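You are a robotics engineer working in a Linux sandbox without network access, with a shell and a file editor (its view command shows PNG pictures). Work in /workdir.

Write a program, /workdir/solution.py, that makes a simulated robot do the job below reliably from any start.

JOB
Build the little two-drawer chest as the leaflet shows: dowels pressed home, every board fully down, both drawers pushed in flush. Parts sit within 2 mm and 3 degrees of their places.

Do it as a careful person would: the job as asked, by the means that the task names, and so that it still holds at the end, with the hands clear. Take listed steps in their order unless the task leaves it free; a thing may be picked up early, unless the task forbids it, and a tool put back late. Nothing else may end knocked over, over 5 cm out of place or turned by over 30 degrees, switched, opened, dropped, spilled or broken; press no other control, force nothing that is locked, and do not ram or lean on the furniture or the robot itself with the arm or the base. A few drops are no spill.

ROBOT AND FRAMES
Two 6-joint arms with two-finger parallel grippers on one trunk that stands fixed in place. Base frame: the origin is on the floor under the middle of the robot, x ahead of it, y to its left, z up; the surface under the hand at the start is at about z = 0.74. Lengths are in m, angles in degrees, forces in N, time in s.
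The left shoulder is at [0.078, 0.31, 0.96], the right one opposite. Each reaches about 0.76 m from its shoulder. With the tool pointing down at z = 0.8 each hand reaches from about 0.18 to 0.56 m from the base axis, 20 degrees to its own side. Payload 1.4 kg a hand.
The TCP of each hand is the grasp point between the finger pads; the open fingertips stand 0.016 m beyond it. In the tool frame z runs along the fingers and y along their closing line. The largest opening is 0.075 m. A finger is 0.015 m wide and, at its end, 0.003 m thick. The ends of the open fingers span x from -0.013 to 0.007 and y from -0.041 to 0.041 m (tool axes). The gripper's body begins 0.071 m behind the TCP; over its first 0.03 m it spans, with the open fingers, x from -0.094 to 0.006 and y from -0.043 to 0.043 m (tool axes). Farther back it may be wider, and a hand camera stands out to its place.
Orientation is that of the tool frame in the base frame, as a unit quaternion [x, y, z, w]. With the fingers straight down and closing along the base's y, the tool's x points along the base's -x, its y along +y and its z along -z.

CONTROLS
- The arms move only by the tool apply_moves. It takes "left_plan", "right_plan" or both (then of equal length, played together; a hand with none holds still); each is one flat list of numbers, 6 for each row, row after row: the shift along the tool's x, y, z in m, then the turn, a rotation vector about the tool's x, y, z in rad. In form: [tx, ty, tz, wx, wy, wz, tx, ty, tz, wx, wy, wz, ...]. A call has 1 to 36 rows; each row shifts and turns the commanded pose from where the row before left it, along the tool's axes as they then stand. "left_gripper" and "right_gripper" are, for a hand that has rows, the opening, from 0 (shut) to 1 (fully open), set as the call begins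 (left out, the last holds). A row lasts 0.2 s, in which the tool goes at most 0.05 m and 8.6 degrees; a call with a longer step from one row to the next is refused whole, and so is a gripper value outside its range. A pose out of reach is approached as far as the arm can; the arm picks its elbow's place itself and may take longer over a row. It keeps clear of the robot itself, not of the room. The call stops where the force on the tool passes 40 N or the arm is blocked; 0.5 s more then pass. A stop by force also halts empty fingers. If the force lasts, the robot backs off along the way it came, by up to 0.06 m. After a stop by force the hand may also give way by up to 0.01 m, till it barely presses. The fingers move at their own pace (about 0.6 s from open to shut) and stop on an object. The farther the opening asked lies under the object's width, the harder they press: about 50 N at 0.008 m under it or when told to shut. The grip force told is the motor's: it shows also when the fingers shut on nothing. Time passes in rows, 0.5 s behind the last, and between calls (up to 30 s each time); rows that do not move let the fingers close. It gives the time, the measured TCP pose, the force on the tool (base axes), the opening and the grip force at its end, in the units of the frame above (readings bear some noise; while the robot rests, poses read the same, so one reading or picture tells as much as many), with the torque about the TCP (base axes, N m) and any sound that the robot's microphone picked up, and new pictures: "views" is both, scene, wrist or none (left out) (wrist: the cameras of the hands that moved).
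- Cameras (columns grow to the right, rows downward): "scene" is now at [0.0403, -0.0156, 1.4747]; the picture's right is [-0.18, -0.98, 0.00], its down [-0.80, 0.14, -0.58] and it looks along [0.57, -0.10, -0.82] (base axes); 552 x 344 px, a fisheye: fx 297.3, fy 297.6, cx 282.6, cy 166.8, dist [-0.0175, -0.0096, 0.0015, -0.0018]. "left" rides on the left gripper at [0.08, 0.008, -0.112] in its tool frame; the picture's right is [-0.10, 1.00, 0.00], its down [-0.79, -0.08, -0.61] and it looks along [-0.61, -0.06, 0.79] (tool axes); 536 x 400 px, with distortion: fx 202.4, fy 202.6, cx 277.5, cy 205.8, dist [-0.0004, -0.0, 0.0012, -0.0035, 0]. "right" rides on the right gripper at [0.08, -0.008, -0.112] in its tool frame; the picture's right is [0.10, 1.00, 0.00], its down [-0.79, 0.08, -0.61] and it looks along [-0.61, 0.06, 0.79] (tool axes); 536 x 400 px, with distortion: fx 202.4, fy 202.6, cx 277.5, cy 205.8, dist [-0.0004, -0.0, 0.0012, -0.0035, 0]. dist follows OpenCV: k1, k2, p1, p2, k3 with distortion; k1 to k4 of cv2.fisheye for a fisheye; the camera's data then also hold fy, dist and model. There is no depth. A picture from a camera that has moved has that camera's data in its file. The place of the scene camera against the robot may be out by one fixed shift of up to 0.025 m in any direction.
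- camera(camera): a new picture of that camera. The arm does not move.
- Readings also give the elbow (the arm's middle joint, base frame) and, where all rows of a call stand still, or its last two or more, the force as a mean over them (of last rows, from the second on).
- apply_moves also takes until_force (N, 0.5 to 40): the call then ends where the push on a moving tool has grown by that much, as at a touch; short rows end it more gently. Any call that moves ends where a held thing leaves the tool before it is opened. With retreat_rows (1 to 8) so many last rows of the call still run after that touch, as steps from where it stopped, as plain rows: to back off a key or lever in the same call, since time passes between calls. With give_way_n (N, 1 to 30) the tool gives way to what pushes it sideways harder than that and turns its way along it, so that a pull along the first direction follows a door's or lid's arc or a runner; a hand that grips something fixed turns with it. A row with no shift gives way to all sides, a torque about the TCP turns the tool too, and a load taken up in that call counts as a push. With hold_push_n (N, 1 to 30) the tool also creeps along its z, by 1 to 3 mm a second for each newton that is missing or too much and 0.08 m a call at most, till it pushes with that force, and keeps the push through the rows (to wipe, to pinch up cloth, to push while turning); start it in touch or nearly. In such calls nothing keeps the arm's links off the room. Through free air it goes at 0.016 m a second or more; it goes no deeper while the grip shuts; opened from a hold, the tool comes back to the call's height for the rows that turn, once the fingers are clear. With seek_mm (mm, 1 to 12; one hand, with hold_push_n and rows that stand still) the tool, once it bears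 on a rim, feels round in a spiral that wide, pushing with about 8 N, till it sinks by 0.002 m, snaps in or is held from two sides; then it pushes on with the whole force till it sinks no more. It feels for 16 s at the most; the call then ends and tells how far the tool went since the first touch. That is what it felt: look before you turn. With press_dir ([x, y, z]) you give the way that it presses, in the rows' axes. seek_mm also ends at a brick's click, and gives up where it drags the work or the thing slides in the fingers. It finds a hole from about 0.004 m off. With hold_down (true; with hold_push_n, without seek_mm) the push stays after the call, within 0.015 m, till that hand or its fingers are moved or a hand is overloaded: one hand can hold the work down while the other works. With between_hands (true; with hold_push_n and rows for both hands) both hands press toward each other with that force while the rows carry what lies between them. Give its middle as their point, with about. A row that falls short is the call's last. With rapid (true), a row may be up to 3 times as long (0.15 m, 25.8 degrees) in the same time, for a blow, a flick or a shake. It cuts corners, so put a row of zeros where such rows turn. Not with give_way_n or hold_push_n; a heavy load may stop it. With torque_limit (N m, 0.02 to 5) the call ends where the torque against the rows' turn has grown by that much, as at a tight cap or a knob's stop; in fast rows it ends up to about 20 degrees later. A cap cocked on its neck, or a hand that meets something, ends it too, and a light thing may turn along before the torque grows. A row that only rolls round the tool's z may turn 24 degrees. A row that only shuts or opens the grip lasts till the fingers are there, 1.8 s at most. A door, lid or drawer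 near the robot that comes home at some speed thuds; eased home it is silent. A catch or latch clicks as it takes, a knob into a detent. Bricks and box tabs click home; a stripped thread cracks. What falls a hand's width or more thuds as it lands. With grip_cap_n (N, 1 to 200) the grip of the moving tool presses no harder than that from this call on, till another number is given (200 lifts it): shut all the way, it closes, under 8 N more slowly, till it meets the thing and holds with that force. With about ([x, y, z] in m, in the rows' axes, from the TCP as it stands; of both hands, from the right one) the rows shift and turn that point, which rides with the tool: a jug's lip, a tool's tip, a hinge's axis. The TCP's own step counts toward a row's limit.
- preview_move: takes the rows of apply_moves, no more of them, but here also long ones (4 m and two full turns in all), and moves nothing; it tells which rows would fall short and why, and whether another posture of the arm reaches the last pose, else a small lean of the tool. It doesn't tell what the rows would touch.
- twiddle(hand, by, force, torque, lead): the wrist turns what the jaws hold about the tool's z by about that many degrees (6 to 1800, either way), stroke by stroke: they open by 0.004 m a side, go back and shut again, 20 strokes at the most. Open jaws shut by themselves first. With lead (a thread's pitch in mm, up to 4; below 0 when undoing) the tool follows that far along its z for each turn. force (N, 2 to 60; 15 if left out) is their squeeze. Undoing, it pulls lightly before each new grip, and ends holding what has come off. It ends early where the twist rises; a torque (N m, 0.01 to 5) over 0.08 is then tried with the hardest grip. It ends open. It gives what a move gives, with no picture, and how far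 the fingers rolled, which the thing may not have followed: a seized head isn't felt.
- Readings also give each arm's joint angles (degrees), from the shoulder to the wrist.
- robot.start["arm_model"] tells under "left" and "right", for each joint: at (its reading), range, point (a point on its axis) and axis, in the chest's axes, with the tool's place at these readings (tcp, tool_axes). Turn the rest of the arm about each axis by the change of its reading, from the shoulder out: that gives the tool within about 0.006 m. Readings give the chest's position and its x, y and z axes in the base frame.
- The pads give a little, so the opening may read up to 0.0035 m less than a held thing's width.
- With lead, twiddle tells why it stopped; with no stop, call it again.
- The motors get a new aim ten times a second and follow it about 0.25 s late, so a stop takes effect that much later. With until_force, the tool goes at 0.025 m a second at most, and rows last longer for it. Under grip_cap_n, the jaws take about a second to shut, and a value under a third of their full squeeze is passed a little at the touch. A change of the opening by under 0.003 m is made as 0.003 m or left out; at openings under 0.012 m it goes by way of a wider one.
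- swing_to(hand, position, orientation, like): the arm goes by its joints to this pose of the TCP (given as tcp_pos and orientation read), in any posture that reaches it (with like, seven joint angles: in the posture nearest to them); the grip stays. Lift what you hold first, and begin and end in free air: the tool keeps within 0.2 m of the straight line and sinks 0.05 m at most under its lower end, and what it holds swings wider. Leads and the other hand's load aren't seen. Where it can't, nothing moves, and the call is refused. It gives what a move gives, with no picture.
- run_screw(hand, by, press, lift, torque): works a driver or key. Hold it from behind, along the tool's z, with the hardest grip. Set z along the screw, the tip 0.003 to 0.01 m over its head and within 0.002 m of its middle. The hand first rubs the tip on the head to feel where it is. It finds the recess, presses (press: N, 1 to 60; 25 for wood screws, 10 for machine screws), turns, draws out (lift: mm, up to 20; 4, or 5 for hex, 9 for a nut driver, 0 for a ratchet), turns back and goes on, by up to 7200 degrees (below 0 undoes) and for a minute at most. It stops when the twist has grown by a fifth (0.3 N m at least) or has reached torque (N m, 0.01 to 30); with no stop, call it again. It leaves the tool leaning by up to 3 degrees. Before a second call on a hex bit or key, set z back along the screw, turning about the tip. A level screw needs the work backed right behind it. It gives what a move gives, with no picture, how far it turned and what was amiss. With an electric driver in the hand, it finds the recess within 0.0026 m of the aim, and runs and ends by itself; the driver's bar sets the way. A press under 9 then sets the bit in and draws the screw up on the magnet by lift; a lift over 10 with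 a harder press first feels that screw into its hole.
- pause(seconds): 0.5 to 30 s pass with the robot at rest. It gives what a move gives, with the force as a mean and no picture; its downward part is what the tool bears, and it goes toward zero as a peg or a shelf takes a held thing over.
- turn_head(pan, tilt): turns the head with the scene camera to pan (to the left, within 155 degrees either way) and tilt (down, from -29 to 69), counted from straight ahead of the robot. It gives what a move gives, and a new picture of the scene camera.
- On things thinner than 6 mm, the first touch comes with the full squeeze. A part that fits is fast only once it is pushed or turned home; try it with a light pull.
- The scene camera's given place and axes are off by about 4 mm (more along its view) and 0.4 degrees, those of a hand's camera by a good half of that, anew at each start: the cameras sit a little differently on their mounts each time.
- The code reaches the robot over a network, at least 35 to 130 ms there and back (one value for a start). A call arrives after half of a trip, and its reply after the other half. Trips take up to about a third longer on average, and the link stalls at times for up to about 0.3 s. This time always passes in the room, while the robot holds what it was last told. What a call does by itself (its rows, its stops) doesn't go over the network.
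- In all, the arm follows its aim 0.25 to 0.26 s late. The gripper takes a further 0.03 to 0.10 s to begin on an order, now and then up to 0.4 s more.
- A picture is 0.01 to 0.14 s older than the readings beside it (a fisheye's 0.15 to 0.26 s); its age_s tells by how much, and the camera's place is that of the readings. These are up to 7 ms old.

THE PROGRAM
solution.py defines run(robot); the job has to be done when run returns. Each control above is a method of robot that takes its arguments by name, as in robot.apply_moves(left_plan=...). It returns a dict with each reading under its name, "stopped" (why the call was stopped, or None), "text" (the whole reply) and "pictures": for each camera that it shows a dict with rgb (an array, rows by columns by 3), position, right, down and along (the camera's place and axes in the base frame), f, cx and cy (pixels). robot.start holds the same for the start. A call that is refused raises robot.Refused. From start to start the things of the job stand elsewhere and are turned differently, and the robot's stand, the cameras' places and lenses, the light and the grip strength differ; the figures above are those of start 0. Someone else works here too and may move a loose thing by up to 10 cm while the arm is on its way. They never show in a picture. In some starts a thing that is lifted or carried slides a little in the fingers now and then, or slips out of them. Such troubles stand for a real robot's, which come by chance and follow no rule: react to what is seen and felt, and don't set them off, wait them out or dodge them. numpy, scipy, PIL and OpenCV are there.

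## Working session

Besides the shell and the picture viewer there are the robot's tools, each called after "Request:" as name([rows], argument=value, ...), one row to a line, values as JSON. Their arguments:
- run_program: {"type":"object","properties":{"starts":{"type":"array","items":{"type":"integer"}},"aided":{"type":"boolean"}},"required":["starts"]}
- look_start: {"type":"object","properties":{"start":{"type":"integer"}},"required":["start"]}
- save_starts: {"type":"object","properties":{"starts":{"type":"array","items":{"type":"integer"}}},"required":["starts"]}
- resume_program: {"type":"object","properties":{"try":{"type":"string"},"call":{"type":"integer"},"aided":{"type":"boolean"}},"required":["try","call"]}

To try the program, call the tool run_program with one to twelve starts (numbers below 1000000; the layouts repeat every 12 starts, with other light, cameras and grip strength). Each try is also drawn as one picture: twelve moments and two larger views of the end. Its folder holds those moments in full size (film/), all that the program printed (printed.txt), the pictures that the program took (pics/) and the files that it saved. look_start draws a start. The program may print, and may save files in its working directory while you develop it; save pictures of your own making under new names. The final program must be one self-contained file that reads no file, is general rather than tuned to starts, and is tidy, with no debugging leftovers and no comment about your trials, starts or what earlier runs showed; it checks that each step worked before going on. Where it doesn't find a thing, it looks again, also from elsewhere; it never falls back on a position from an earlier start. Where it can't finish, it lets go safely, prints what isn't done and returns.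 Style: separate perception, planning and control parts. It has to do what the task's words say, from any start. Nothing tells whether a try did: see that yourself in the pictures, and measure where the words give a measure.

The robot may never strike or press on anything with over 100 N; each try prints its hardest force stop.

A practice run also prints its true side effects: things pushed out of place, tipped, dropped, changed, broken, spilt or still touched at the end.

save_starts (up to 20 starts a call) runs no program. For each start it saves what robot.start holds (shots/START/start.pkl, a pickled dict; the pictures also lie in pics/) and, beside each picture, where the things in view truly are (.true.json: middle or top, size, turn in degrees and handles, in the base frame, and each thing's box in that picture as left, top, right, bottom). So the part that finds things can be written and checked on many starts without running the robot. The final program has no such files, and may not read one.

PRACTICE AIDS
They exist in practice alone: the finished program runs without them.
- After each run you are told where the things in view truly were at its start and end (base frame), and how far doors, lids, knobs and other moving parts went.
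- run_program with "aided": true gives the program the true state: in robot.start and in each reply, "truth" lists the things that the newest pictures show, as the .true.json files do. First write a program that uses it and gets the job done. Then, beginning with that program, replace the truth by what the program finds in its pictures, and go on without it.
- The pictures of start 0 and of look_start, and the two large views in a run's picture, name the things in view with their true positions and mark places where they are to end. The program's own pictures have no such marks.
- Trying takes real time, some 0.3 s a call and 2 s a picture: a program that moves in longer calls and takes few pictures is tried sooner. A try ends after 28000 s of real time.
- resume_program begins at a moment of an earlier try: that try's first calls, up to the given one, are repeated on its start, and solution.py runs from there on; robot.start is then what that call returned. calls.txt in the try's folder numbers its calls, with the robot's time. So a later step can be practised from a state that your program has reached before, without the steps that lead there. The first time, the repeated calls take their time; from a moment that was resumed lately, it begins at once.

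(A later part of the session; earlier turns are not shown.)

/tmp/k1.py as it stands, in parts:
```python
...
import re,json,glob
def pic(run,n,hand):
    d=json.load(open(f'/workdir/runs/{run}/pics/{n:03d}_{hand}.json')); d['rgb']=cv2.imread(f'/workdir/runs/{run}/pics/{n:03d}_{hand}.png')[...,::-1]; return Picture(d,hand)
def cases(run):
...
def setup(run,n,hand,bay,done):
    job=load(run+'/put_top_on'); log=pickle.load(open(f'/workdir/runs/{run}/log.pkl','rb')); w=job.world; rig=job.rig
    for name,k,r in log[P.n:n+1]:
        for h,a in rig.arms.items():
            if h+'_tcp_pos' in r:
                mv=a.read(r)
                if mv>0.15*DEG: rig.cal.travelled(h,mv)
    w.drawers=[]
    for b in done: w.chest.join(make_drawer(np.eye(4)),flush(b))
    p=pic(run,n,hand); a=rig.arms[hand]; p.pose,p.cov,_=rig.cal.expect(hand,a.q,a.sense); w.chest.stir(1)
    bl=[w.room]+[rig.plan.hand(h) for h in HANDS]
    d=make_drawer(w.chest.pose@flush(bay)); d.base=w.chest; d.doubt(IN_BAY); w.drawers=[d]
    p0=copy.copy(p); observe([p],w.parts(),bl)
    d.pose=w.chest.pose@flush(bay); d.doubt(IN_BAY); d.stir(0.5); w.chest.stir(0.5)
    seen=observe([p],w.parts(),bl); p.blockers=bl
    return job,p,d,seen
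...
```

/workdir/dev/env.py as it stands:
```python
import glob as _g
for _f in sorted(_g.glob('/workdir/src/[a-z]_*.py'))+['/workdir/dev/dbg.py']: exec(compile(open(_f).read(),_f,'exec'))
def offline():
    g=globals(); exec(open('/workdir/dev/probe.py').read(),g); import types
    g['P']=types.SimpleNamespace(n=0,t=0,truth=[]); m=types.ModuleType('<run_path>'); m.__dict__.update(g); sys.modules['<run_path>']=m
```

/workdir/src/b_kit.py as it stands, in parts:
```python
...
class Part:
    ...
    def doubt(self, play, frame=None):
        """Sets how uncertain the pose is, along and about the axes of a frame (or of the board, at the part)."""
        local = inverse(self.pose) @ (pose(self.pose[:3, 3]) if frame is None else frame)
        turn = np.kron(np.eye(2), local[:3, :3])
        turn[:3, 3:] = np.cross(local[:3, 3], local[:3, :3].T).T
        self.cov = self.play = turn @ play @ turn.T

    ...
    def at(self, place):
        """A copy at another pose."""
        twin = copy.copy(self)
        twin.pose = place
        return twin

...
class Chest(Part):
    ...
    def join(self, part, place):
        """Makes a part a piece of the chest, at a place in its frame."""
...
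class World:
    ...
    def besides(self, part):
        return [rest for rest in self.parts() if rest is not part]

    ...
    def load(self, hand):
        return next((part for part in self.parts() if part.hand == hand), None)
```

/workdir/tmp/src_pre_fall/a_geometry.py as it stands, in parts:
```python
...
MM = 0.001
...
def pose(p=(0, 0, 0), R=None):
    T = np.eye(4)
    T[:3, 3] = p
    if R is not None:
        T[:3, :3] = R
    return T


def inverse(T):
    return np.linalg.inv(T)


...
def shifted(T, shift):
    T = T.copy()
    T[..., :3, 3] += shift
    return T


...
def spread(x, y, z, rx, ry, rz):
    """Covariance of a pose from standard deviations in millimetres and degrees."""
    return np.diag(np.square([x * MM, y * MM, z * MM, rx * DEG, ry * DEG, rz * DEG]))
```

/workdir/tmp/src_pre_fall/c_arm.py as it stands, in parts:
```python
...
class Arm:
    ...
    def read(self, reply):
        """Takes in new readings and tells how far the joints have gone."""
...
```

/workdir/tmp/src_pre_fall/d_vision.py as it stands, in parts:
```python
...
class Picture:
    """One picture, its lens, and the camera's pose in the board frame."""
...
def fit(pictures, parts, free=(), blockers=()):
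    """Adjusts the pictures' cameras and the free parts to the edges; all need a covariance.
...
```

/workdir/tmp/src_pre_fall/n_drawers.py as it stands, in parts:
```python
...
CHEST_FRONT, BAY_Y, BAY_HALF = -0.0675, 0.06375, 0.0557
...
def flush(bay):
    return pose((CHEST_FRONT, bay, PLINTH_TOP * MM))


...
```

```bash
cd /workdir; ls runs/046_start187/pics | sed 's/_.*//' | sort -n | uniq | tail -30 | tr '\n' ' '; grep -h -B3 "join drawer" runs/046_start187/log.txt | cut -c1-120; cat dev/cr.py | head -20; tail -3 runs/046_start187/calls.txt
```

```text
945 959 962 965 968 977 980 985 987 991 993 996 999 1001 1003 1009 1023 1026 1030 1037 1040 1043 1048 1050 1053 1057 1059 1061 1078 1079 [918 1780s] vantage l drawer 0.7 [-83.4, 149.2, 108.5]
[918 1780s] vantage r drawer 0.8 [-76.7, -40.5, 119.7]
[920 1784s] look l [(164, 183)] unseen []
[920 1784s] == join drawer ([-68.8, 63.5, 18.1], [0.1, 0.2, 0.6]) ([67.1, 63.8, 53.0], 1.0, 0) ([85.0, 0.1, 0.3], [0.0, 
--
[980 1907s] vantage l drawer 0.7 [-77.5, -75.6, 197.4]
[980 1907s] vantage r drawer 1.0 [-80.6, -141.1, 188.6]
[982 1914s] look l [(197, 218)] unseen []
[982 1914s] == join drawer ([-68.2, -65.0, 17.6], [0.1, -0.0, 0.2]) ([67.9, -63.2, 53.0], 1.0, 0) ([85.0, 0.0, 0.7], [0.
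import sys,cv2,numpy as np
# usage: cr.py run cols scale name[:x,y,w,h]... : montage of overlays
run,cols,sc=sys.argv[1],int(sys.argv[2]),float(sys.argv[3]); ims=[]
import glob
for a in sys.argv[4:]:
    n,*c=a.split(':'); f=glob.glob(f'/workdir/runs/{run}/ov/{int(n.rstrip("lr")):04d}_{n[-1] if n[-1] in "lr" else "?"}.jpg')[0]; im=cv2.imread(f)
    if c: x,y,w,h=map(int,c[0].split(',')); im=im[y:y+h,x:x+w]
    im=cv2.resize(im,None,fx=sc,fy=sc,interpolation=cv2.INTER_AREA); cv2.putText(im,n,(5,im.shape[0]-6),0,0.5,(0,255,255),1); ims.append(im)
H=max(i.shape[0] for i in ims);W=max(i.shape[1] for i in ims)
ims=[cv2.copyMakeBorder(i,0,H-i.shape[0],0,W-i.shape[1],0) for i in ims]
while len(ims)%cols: ims.append(np.zeros_like(ims[0]))
cv2.imwrite('/tmp/a.png',np.vstack([np.hstack(ims[r:r+cols]) for r in range(0,len(ims),cols)]))
1012 1969.1 s apply_moves
1013 1971.8 s apply_moves
1014 1976.6 s apply_moves
```

```bash
cd /workdir; python3 - <<'EOF'
s=open('/tmp/k1.py').read()
s=s.replace('''def pic(run,n,hand):
    d=json.load(open(f'/workdir/runs/{run}/pics/{n:03d}_{hand}.json')); d['rgb']=cv2.imread(f'/workdir/runs/{run}/pics/{n:03d}_{hand}.png')[...,::-1]; return Picture(d,hand)''','''def pic(run,log,n,hand):
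    want=log[n][2]['pictures'][hand]
    for m in range(n,n+200):
        f=f'/workdir/runs/{run}/pics/{m:03d}_{hand}'
        if os.path.exists(f+'.json'):
            d=json.load(open(f+'.json'))
            if np.allclose(d['position'],want['position'],atol=1e-4) and abs(d['age_s']-want['age_s'])<1e-3:
                d['rgb']=cv2.imread(f+'.png')[...,::-1]; return Picture(d,hand)''').replace("p=pic(run,n,hand)","p=pic(run,log,n,hand)").replace("046_","04[26]_")
open('/tmp/k1.py','w').write(s)
EOF
python3 /tmp/k1.py
```

```text
042_start162 945 logged 1.0 true 1.2 full 1.0 (37, 24) knob 1.8 (16, 7) sd 0.35
042_start162 1045 logged 0.7 true 0.8 full 1.3 (54, 40) knob 1.7 (22, 12) sd 0.46
042_start163 877 logged -0.4 true 0.9 full -0.4 (48, 39) knob -1.1 (18, 13) sd 0.47
042_start163 970 logged -0.1 true 1.1 full -0.1 (45, 39) knob -0.8 (16, 11) sd 0.62
042_start164 811 logged -0.1 true 1.1 full -0.1 (61, 50) knob -1.5 (22, 14) sd 0.38
042_start164 893 logged 0.1 true 0.9 full 0.1 (41, 32) knob -0.9 (15, 8) sd 0.3
042_start165 808 logged -0.8 true 0.0 full -0.8 (36, 28) knob 2.0 (16, 14) sd 0.35
042_start165 885 logged -0.7 true 0.0 full -0.7 (43, 37) knob -1.0 (16, 11) sd 0.46
042_start166 842 logged -0.4 true 2.0 full -0.4 (40, 29) knob -1.4 (18, 13) sd 0.26
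042_start166 922 logged 0.1 true 0.0 full 0.8 (61, 44) knob -0.1 (30, 14) sd 0.64
042_start167 943 logged -0.7 true 1.0 full -0.7 (54, 42) knob -1.8 (18, 12) sd 0.29
042_start167 1027 logged 0.0 true 0.0 full -0.0 (37, 31) knob -1.0 (16, 9) sd 0.43
042_start168 917 logged -0.1 true 1.0 full -0.1 (45, 37) knob -2.1 (16, 9) sd 0.27
042_start168 981 logged -0.9 true 1.0 full -0.7 (53, 42) knob -0.7 (19, 9) sd 0.52
042_start169 924 logged -1.1 true 1.0 full -1.1 (56, 42) knob -1.4 (31, 23) sd 0.18
042_start169 1005 logged -0.3 true 1.0 full -0.4 (66, 50) knob -2.0 (22, 17) sd 0.37
042_start170 1189 logged -0.4 true -2.0 full -0.3 (57, 36) knob -2.2 (26, 17) sd 0.46
042_start170 1279 logged 0.1 true 2.0 full 0.0 (49, 39) knob -1.1 (16, 12) sd 0.27
042_start171 851 logged -0.8 true 1.0 full -0.7 (51, 42) knob -0.4 (18, 10) sd 0.43
042_start171 910 logged -0.3 true 1.0 full -0.4 (46, 38) knob -1.0 (18, 10) sd 0.49
042_start172 867 logged -0.1 true -0.3 full -0.3 (37, 21) knob 0.2 (17, 8) sd 0.28
042_start172 934 logged -0.5 true -0.8 full -0.5 (38, 31) knob -0.9 (17, 13) sd 0.53
042_start173 827 logged -0.4 true -0.9 full 0.0 (43, 21) knob 1.0 (20, 9) sd 0.63
042_start173 908 logged -0.3 true -0.1 full -0.3 (40, 28) knob -1.5 (18, 9) sd 0.58
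046_start187 920 logged -1.3 true 0.1 full -0.9 (59, 46) knob -0.6 (18, 10) sd 0.44
046_start187 982 logged -0.7 true 0.9 full -0.7 (51, 37) knob -1.8 (21, 14) sd 0.37
046_start188 869 logged 0.3 true 1.1 full 0.5 (58, 43) knob -1.6 (18, 13) sd 0.33
046_start188 946 logged -0.9 true -0.1 full -0.9 (54, 37) knob -3.7 (23, 6) sd 0.53
046_start189 918 logged 0.9 true 1.0 full 0.9 (40, 27) knob 2.0 (18, 8) sd 0.38
046_start190 906 logged -1.5 true -0.1 full -1.1 (56, 41) knob -2.4 (22, 14) sd 0.44
046_start190 957 logged -0.2 true 0.1 full -0.2 (66, 53) knob -0.7 (28, 15) sd 0.36
046_start191 875 logged -0.1 true 1.0 full -0.1 (59, 52) knob -1.8 (15, 9) sd 0.36
046_start191 942 logged -0.4 true 5.0 full 2.5 (56, 46) knob 2.2 (21, 14) sd 0.45
046_start193 963 logged 0.0 true 0.0 full 1.1 (65, 46) knob -0.0 (29, 15) sd 0.34
046_start194 1257 logged -0.8 true 0.0 full -1.0 (43, 32) knob -1.4 (16, 8) sd 0.26
046_start195 831 logged 0.0 true 1.0 full -0.2 (52, 39) knob -0.3 (22, 15) sd 0.46
046_start195 888 logged -0.7 true 1.0 full -0.6 (48, 33) knob -0.6 (24, 14) sd 0.7
046_start197 824 logged 0.1 true 3.1 full 3.6 (68, 53) knob 0.9 (21, 15) sd 0.66
046_start197 910 logged -0.7 true 0.9 full -0.9 (53, 42) knob -1.9 (18, 10) sd 0.54
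```

```bash
cd /workdir; cat > /tmp/k2.py <<'EOF'
__name__='x'; exec(open('/tmp/k1.py').read())
for run in sorted(r.split('/')[-1] for r in glob.glob('/workdir/runs/04[026]_*')):
    done=[]
    for n,hand,x,y,true,kind in cases(run):
        bay=np.sign(y)*BAY_Y
        if kind!='pull' and 'pull' in [c[5] for c in cases(run)] and done: continue
        try: job,p,d,seen=setup(run,n,hand,bay,done)
        except Exception as e: print(run,'skip',repr(e)[:50]); continue
        w=job.world
        dep=lambda T:round(((inverse(w.chest.pose)@T)[0,3]-CHEST_FRONT)/MM,1)
        out=[]
        for dx in (-0.0005,0.002,0.004):
            t=d.at(w.chest.pose@shifted(flush(bay),(dx,0,0))); t.doubt(spread(1,0.8,0.2,0.1,0.1,0.4))
            pp=copy.copy(p); c=fit([pp],[t],[t],[copy.copy(b) for b in w.besides(d)+p.blockers])[t]
            out.append(f'{dep(t.pose):5.1f} {c[1]:2d}/{c[0]:2d} {pp.outline.trust.sum()/c[0]:.2f}')
        print(run[-3:],f'{n:4d} log {x+67.5:4.1f} true {true:4.1f} |',' |'.join(out),flush=True)
        if kind!='pull': done.append(bay)
EOF
python3 /tmp/k2.py
```

```text
138  918 log -0.7 true  0.2 |  -0.6 35/47 0.66 | -0.4 33/46 0.66 |  2.2 32/47 0.54
138  991 log -0.5 true -1.2 |  -1.4 65/76 0.66 | -0.1 63/76 0.69 | -0.1 61/76 0.67
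139  789 log -0.8 true  0.0 |  -0.6 37/53 0.58 | -0.4 32/50 0.54 |  0.8 25/48 0.43
139  904 log -0.4 true  0.0 |  -0.3 39/52 0.62 | -0.2 39/52 0.63 | -0.1 43/55 0.62
140  844 log  0.6 true  1.1 |   0.2 50/58 0.61 |  0.2 53/62 0.60 |  0.5 49/57 0.61
140  924 log -0.1 true  0.9 |  -0.1 51/61 0.63 |  0.1 47/60 0.63 |  0.9 47/60 0.60
141  773 log -0.6 true -1.0 |  -0.5 36/47 0.62 | -0.4 36/47 0.62 | -0.4 33/45 0.62
141  854 log -0.8 true  0.0 |  -0.7 41/49 0.64 | -0.2 35/49 0.59 | -0.2 35/49 0.61
142  911 log  0.5 true  3.0 |   0.7 54/67 0.64 |  0.8 52/66 0.64 |  0.9 52/65 0.64
142  998 log -1.0 true  0.0 |  -0.3 43/54 0.63 |  0.2 44/54 0.63 |  1.4 28/42 0.54
143 1094 log -1.3 true  1.0 |  -0.9 53/62 0.69 | -0.5 61/70 0.68 | -0.2 47/54 0.67
143 1158 log  0.1 true -1.0 |   0.0 37/46 0.65 |  0.0 45/55 0.66 |  0.7 34/45 0.60
144  940 log -0.1 true  0.0 |  -0.3 42/57 0.55 |  0.1 37/55 0.53 | -0.0 42/56 0.55
144 1007 log -0.6 true  0.0 |  -0.4 38/50 0.60 | -0.1 33/43 0.60 |  0.3 37/50 0.61
145  850 log -0.1 true  0.0 |  -0.2 55/72 0.66 |  0.1 52/68 0.64 |  0.4 55/68 0.66
145  923 log -0.8 true -1.0 |  -1.6 41/51 0.61 | -0.8 41/51 0.61 |  4.0 27/50 0.48
146 1027 log -0.8 true  0.0 |  -0.9 45/70 0.53 | -0.8 46/70 0.53 | -0.8 46/70 0.53
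146 1112 log  1.4 true  0.0 |   0.9 33/45 0.62 |  1.3 34/45 0.63 |  1.6 25/35 0.57
147  766 log -0.8 true  1.0 |  -0.6 38/52 0.58 | -0.2 39/52 0.57 |  1.5 40/54 0.54
147  825 log -0.1 true  1.0 |   0.1 32/41 0.61 |  1.1 26/36 0.54 |  3.0 24/38 0.53
148 1041 log -0.6 true -0.1 |  -0.1 53/65 0.66 | -1.4 49/59 0.65 | -1.6 59/71 0.67
148 1154 log  1.0 true -0.9 |   0.2 44/59 0.61 |  0.7 42/62 0.58 |  1.4 35/52 0.56
149  950 log -0.4 true  1.1 |  -0.4 41/50 0.62 |  0.0 33/41 0.63 |  2.7 30/42 0.52
149 1039 log -0.2 true -0.1 |  -0.2 41/52 0.57 | -0.1 42/49 0.59 |  0.1 33/44 0.59
162  945 log  1.0 true  1.2 |   1.0 28/38 0.61 |  1.3 23/34 0.59 |  1.6 20/31 0.57
162 1045 log  0.7 true  0.8 |   0.3 60/69 0.65 |  0.9 59/67 0.61 |  0.7 58/68 0.62
163  877 log -0.4 true  0.9 |  -0.5 37/49 0.60 |  0.0 39/50 0.60 |  0.2 38/48 0.60
163  970 log -0.1 true  1.1 |  -0.3 39/46 0.66 | -0.0 36/44 0.58 |  2.7 34/46 0.46
164  811 log -0.1 true  1.1 |   0.2 50/61 0.62 | -1.0 56/73 0.63 |  0.6 54/73 0.61
164  893 log  0.1 true  0.9 |   0.0 40/49 0.67 |  0.1 34/44 0.65 |  2.7 21/32 0.53
165  808 log -0.8 true  0.0 |  -0.6 26/36 0.57 | -0.4 32/40 0.59 |  2.2 23/37 0.49
165  885 log -0.7 true  0.0 |  -0.5 38/43 0.70 | -0.1 34/43 0.63 |  2.1 34/43 0.57
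166  842 log -0.4 true  2.0 |  -0.4 30/40 0.62 |  1.6 28/41 0.57 |  1.5 35/47 0.63
166  922 log  0.1 true  0.0 |   1.1 29/47 0.48 |  2.1 37/54 0.54 |  2.2 38/61 0.54
167  943 log -0.7 true  1.0 |  -0.8 41/54 0.64 | -0.3 40/50 0.64 | -0.2 39/49 0.64
167 1027 log  0.0 true  0.0 |   0.1 25/34 0.59 |  0.2 27/35 0.62 |  3.0 29/39 0.55
168  917 log -0.1 true  1.0 |  -0.6 39/47 0.65 | -0.4 39/47 0.64 | -0.3 39/47 0.64
168  981 log -0.9 true  1.0 |  -0.7 42/54 0.65 | -0.4 40/46 0.64 |  1.3 35/42 0.63
169  924 log -1.1 true  1.0 |  -1.0 39/56 0.55 | -1.0 42/56 0.57 |  1.6 28/48 0.44
169 1005 log -0.3 true  1.0 |  -0.4 53/66 0.59 | -0.1 49/62 0.56 | -0.2 55/66 0.60
170 1189 log -0.4 true -2.0 |  -0.3 36/57 0.51 |  1.9 37/58 0.51 |  4.4 16/45 0.30
170 1279 log  0.1 true  2.0 |  -0.4 40/49 0.65 |  0.6 34/41 0.59 |  0.7 31/41 0.57
171  851 log -0.8 true  1.0 |  -0.9 40/47 0.66 | -0.6 54/63 0.69 | -0.2 41/50 0.65
171  910 log -0.3 true  1.0 |  -0.7 46/54 0.65 |  0.1 45/54 0.62 |  0.6 39/49 0.63
172  867 log -0.1 true -0.3 |  -0.3 21/36 0.49 | -0.1 16/32 0.43 |  3.3 14/30 0.39
172  934 log -0.5 true -0.8 |  -0.4 43/49 0.65 | -0.0 37/43 0.67 |  4.7 16/35 0.39
173  827 log -0.4 true -0.9 |  -0.6 25/44 0.48 |  0.4 24/41 0.51 |  1.6 28/46 0.49
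173  908 log -0.3 true -0.1 |  -0.3 32/44 0.58 |  0.1 27/38 0.59 |  0.6 21/37 0.52
187  920 log -1.3 true  0.1 |  -1.0 39/50 0.63 | -0.9 44/58 0.64 | -0.8 41/49 0.62
187  982 log -0.7 true  0.9 |  -0.3 39/51 0.58 |  0.0 39/52 0.59 |  2.0 27/46 0.46
188  869 log  0.3 true  1.1 |   0.5 52/66 0.62 |  0.2 43/52 0.61 |  0.2 43/52 0.60
188  946 log -0.9 true -0.1 |  -1.1 35/54 0.53 |  0.3 27/44 0.48 |  1.4 24/45 0.44
189  918 log  0.9 true  1.0 |   0.9 28/43 0.54 |  1.2 28/43 0.54 |  1.6 22/37 0.49
189  954 log  3.0 true  4.0 |  -0.5  0/ 0 nan |  2.0  0/ 0 nan |  4.0  0/ 0 nan
190  906 log -1.5 true -0.1 |  -0.5 47/56 0.63 | -0.2 48/56 0.65 |  3.5 32/54 0.49
190  957 log -0.2 true  0.1 |  -0.4 52/66 0.64 | -0.3 38/61 0.55 |  3.8 40/67 0.49
191  875 log -0.1 true  1.0 |  -0.1 42/52 0.64 | -0.0 42/52 0.64 |  4.8 15/28 0.39
191  942 log -0.4 true  5.0 |   2.0 39/49 0.64 |  2.3 41/49 0.64 |  2.6 47/56 0.66
193  963 log  0.0 true  0.0 |  -0.7 47/65 0.58 |  1.0 44/64 0.59 |  1.3 45/66 0.57
193 1012 log  3.7 true  3.0 |   0.1  1/14 0.11 |  2.0  0/ 5 0.08 |  3.7  0/ 4 0.10
194 1257 log -0.8 true  0.0 |   0.1 31/43 0.56 |  0.6 23/38 0.49 |  3.3 15/31 0.41
194 1297 log  2.6 true  5.0 |   0.1  3/22 0.14 |  1.0  4/22 0.18 |  4.0  0/ 6 0.01
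195  831 log  0.0 true  1.0 |  -0.4 40/52 0.61 |  0.1 40/52 0.61 |  3.3 31/51 0.46
195  888 log -0.7 true  1.0 |  -0.6 34/48 0.58 |  1.2 24/41 0.54 |  2.0 26/40 0.54
197  824 log  0.1 true  3.1 |  -0.6 63/73 0.64 |  3.2 60/72 0.65 |  4.6 54/68 0.62
197  910 log -0.7 true  0.9 |  -1.5 41/53 0.58 | -0.3 43/53 0.62 |  2.3 34/54 0.49/tmp/k2.py:15: RuntimeWarning: invalid value encountered in scalar divide
  out.append(f'{dep(t.pose):5.1f} {c[1]:2d}/{c[0]:2d} {pp.outline.trust.sum()/c[0]:.2f}')
```

```bash
cd /workdir; f=$(ls shots/*/pics/*scene*.true.json | head -1); python3 - "$f" <<'EOF'
import json,sys
for t in json.load(open(sys.argv[1])):
    if isinstance(t,dict) and any(k in t['name'] for k in ('drawer','plinth','back')): print(t)
EOF
grep -n -A16 "def front_touches" src/g_grips.py;  grep -n -A14 "^def touches" src/g_grips.py; cat dev/ends.py; grep -n -A14 "def make_hand" src/b_kit.py
```

```text
188:def front_touches(point):
189-    """Ways to lay the broad end of the shut fingers across a point of the chest's front."""
190-    turns = [(tool_axes(0, tilt * DEG, roll * DEG), tilt) for tilt in (22, 28, 34, 40, 46) for roll in (-90, 90)]
191-    edges = [TIP_MIDDLE + [0, np.sign(R[0, 1]) * FINGER[0, 2] * MM, 0] for R, _ in turns]
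192-    return Grips(0.0, [(pose(point - R @ edge, R), -abs(tilt - 30) / 20) for (R, tilt), edge in zip(turns, edges)])
193-
194-
195-UPRIGHT_GRIPS = wall_grips((-31, 0, 75), (19, 0, 75), 20, 15)
196-PASSING_GRIPS = wall_grips((-55, 0, 75), (45, 0, 75), 20, 15)
197-# The families of grips for a fallen upright, with the ranges of the opening and of their settings.
198-FALLEN_GRIPS = [(face_grip, [0.02, -1, 0.02, -1.4, -1, -0.7, -0.3, -0.01], [0.045, 1, 0.07, 1.4, 1, 0.7, 0.3, 0.01]),
199-                (pin_grip, [0.014, -1, -3.5, -0.7, 0.006, 0.004], [0.024, 1, 3.5, 2.1, 0.01, 0.007])]
200-BACK_GRIPS = wall_grips((-100, 0, 73), (100, 0, 73), 18, 3, tilts=(-12, 0, 12, 20, 28, 34, 40))
201-TOP_GRIPS = wall_grips((61.5, -60, 40), (61.5, 60, 40), 20, 12)
202-FRONT_GRIPS = wall_grips((4, -25, 73), (4, 25, 73), 18, 8)
203-DRAWER_GRIPS = (FRONT_GRIPS + wall_grips((116.2, -25, 63), (116.2, 25, 63), 18, 5)
204-                + wall_grips((35, -52.6, 63), (85, -52.6, 63), 18, 5) + wall_grips((35, 52.6, 63), (85, 52.6, 63), 18, 5))
180:def touches(point, way, tilts=(0, 10, 20, 30)):
181-    """Ways to put the tips of the shut fingers to a point, for pushing along a direction."""
182-    turns = [tool_axes(azimuth * DEG, tilt * DEG, roll * DEG)
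183-             for azimuth in range(-90, 91, 15) for tilt in tilts for roll in (-90, -45, 0, 45, 90)]
184-    return Grips(0.0, [(pose(point - R @ TIP_MIDDLE - way * np.abs(R[:, 0] @ way) * 0.006, R), 8 * (R[:, 2] @ way - 1))
185-                       for R in turns])
186-
187-
188-def front_touches(point):
189-    """Ways to lay the broad end of the shut fingers across a point of the chest's front."""
190-    turns = [(tool_axes(0, tilt * DEG, roll * DEG), tilt) for tilt in (22, 28, 34, 40, 46) for roll in (-90, 90)]
191-    edges = [TIP_MIDDLE + [0, np.sign(R[0, 1]) * FINGER[0, 2] * MM, 0] for R, _ in turns]
192-    return Grips(0.0, [(pose(point - R @ edge, R), -abs(tilt - 30) / 20) for (R, tilt), edge in zip(turns, edges)])
193-
194-
import sys,glob,pickle,re,numpy as np
for f in sorted(sum([glob.glob(f'/workdir/runs/{p}*/log.txt') for p in sys.argv[1:]],[])):
    t=open(f).read()
    if 'checkpoint <lambda>' not in t: continue
    L=pickle.load(open(f[:-3]+'pkl','rb'))
    dz=[eval(m)[2] for m in re.findall(r'== join dowel \(.*?\]\) \((\[.*?\]),',t)]
    est=[(eval(m[0])[0]+67.5,eval(m[1])[2]) for m in re.findall(r'== join drawer \((\[.*?\]), (\[.*?\])\)',t)]
    i0=int(re.findall(r'\[(\d+) \S+ checkpoint slide_drawers_in',t)[0])
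    rows={}
    for c in L[i0:]:
        T=c[2].get('truth',[])
        g=lambda n:sorted([x['centre'] for x in T if n in x['name']],key=lambda c:c[1])
        pl,top,s,p,d=g('plinth'),g('chest top'),g('side'),g('partition'),g('drawer')
        if len(s)==2 and pl and top and len(d)==2:
            s=np.array(s); ey=s[1]-s[0]; ey/=np.linalg.norm(ey); ex=np.cross(ey,[0,0,1]); c0=np.mean([pl[0],top[0],s[0],s[1]],axis=0)
            rows[str((pl,d))]=[(np.array(x)-c0)@e*1000 for x in d for e in (ex,ey)]
    r=np.array(list(rows.values()))
    print(f[14:-8],'dowel z',[round(z) for z in dz],'est',np.round(est,1).tolist(),'true',len(r),(r.mean(axis=0)+[18.15,63.75,18.15,-63.75]).round(1) if len(r) else '', 'troubles',t.count('TROUBLE'))
```

```bash
cd /workdir; python3 dev/ends.py 040 042 046 | sed 's/dowel z \[[^]]*\]//'; f=$(ls shots/*/pics/*scene*.true.json | head -1); python3 - "$f" <<'EOF'
import json,sys
d=json.load(open(sys.argv[1])); print(type(d), list(d)[:5] if isinstance(d,dict) else '')
ts=d if isinstance(d,list) else next(v for v in d.values() if isinstance(v,list))
for t in ts:
    if any(k in t['name'] for k in ('drawer','plinth','back')): print(t)
EOF
grep -n -B1 -A16 "^FINGER" src/b_kit.py
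```

```text
040_start138  est [[-0.7, 1.2], [-0.5, -1.2]] true 12 [-0.5 -0.2 -0.7  0.8] troubles 2
040_start139  est [[-0.8, 1.0], [-0.4, -0.1]] true 9 [-0.7 -0.2  0.8 -0.4] troubles 2
040_start140  est [[0.6, -0.3], [-0.1, 0.7]] true 11 [ 1.  -0.1  0.7 -0.3] troubles 0
040_start141  est [[-0.6, 0.8], [-0.8, -0.7]] true 9 [-0.8 -0.3 -0.5  0.4] troubles 1
040_start142  est [[0.5, 1.1], [-1.0, -1.1]] true 9 [ 1.  -1.   0.5  0.5] troubles 3
040_start143  est [[-1.3, -0.5], [0.1, -1.1]] true 14 [ 0.7  0.4 -0.7  0.7] troubles 4
040_start144  est [[-0.1, -0.4], [-0.6, -0.1]] true 11 [ 0.2  0.3  0.7 -0.2] troubles 2
040_start145  est [[-0.1, 1.3], [-0.8, -1.1]] true 10 [ 0.8 -0.4 -1.2  0.2] troubles 0
040_start146  est [[-0.8, -1.6], [1.1, 0.0]] true 10 [-1.2  0.2  1.2  0.2] troubles 5
040_start147  est [[-0.8, 0.1], [-0.1, 1.3]] true 10 [ 0.6  0.1  0.6 -0.4] troubles 0
040_start148  est [[-0.6, -0.2], [1.0, -1.0]] true 8 [-0.6 -0.4  0.3  0.4] troubles 3
040_start149  est [[-0.4, -0.1], [-0.2, -0.4]] true 11 [ 0.4 -0.1  0.8  0. ] troubles 4
042_start162  est [[1.0, 0.1], [0.7, 1.0]] true 9 [ 0.7  0.1  1.2 -0.1] troubles 0
042_start163  est [[-0.4, 0.3], [-0.1, -0.1]] true 9 [ 0.3 -0.6  0.8 -0.1] troubles 1
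042_start164  est [[-0.1, 0.4], [0.1, -0.6]] true 11 [ 1.1 -0.2  0.8  0.1] troubles 0
042_start165  est [[-0.8, 1.5], [-0.7, -0.4]] true 11 [-1.1 -0.2  0.5  1.1] troubles 0
042_start166  est [[-0.4, 0.5], [0.1, -1.1]] true 11 [ 0.8 -0.5  0.7  0.3] troubles 1
042_start167  est [[-0.7, 0.8], [0.0, -0.5]] true 12 [ 0.8 -0.   0.8  0.3] troubles 0
042_start168  est [[-0.1, 0.1], [-0.9, 0.1]] true 11 [ 0.4  0.2  0.8 -0.3] troubles 0
042_start169  est [[-1.1, 1.7], [-0.3, 0.7]] true 11 [0.4 0.3 0.6 0.5] troubles 1
042_start170  est [[-0.4, 0.9], [0.1, 0.2]] true 10 [ 0.7  0.1 -0.6  0.6] troubles 7
042_start171  est [[-0.8, -0.3], [-0.3, 0.3]] true 11 [0.5 0.4 0.8 0.2] troubles 3
042_start172  est [[-0.1, -0.9], [-0.5, 1.2]] true 10 [-0.7 -0.3 -0.3 -0.1] troubles 0
042_start173  est [[-0.4, 1.2], [-0.3, -0.4]] true 10 [-0.9 -0.3  0.2  0.6] troubles 1
046_start187  est [[-1.3, 0.6], [-0.7, 0.2]] true 10 [0.9 0.1 0.5 0. ] troubles 1
046_start188  est [[0.3, 0.1], [-0.9, -1.0]] true 13 [ 0.7 -0.5 -0.7 -0. ] troubles 0
046_start189  est [[0.9, 0.4], [-0.5, -0.2]] true 1 [-0.1  0.4  0.9 -0.1] troubles 0
046_start190  est [[-1.5, 0.3], [-0.2, -0.6]] true 10 [ 1.  -0.4 -1.   0.6] troubles 3
046_start191  est [[-0.1, 0.2], [-0.4, 0.2]] true 12 [ 0.4 -0.8  4.8 -0.9] troubles 1
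046_start193  est [[0.0, -0.4], [-1.1, -0.1]] true 1 [-0.1 -0.4  0.9  0.1] troubles 1
046_start194  est [[-0.8, -0.2], [-0.9, 1.0]] true 1 [1.2 0.  0.2 0.5] troubles 4
046_start195  est [[0.0, 0.1], [-0.7, -0.2]] true 11 [ 0.6 -0.2  0.9  0.3] troubles 2
046_start197  est [[0.1, -0.9], [-0.7, 0.1]] true 10 [ 3.9 -0.2  0.6 -0.2] troubles 0
<class 'dict'> ['time_s', 'things']
{'name': 'chest plinth', 'centre': [0.62, 0.015, 0.757], 'size': [0.27, 0.135, 0.017], 'yaw': -90.0, 'tilt': 0, 'foot_top_z': [0.749, 0.766], 'box': [195, 134, 284, 183]}
{'name': 'hardboard back', 'centre': [0.535, 0.337, 0.786], 'size': [0.249, 0.003, 0.074], 'yaw': 0.0, 'tilt': 0, 'foot_top_z': [0.749, 0.823], 'box': [124, 151, 146, 233]}
{'name': 'trinket drawer', 'centre': [0.451, -0.265, 0.785], 'size': [0.111, 0.139, 0.073], 'yaw': -90.0, 'tilt': 0, 'foot_top_z': [0.749, 0.822], 'box': [315, 159, 368, 209]}
{'name': 'trinket drawer', 'centre': [0.623, -0.265, 0.785], 'size': [0.111, 0.139, 0.073], 'yaw': -90.0, 'tilt': 0, 'foot_top_z': [0.749, 0.822], 'box': [304, 114, 340, 160]}
```

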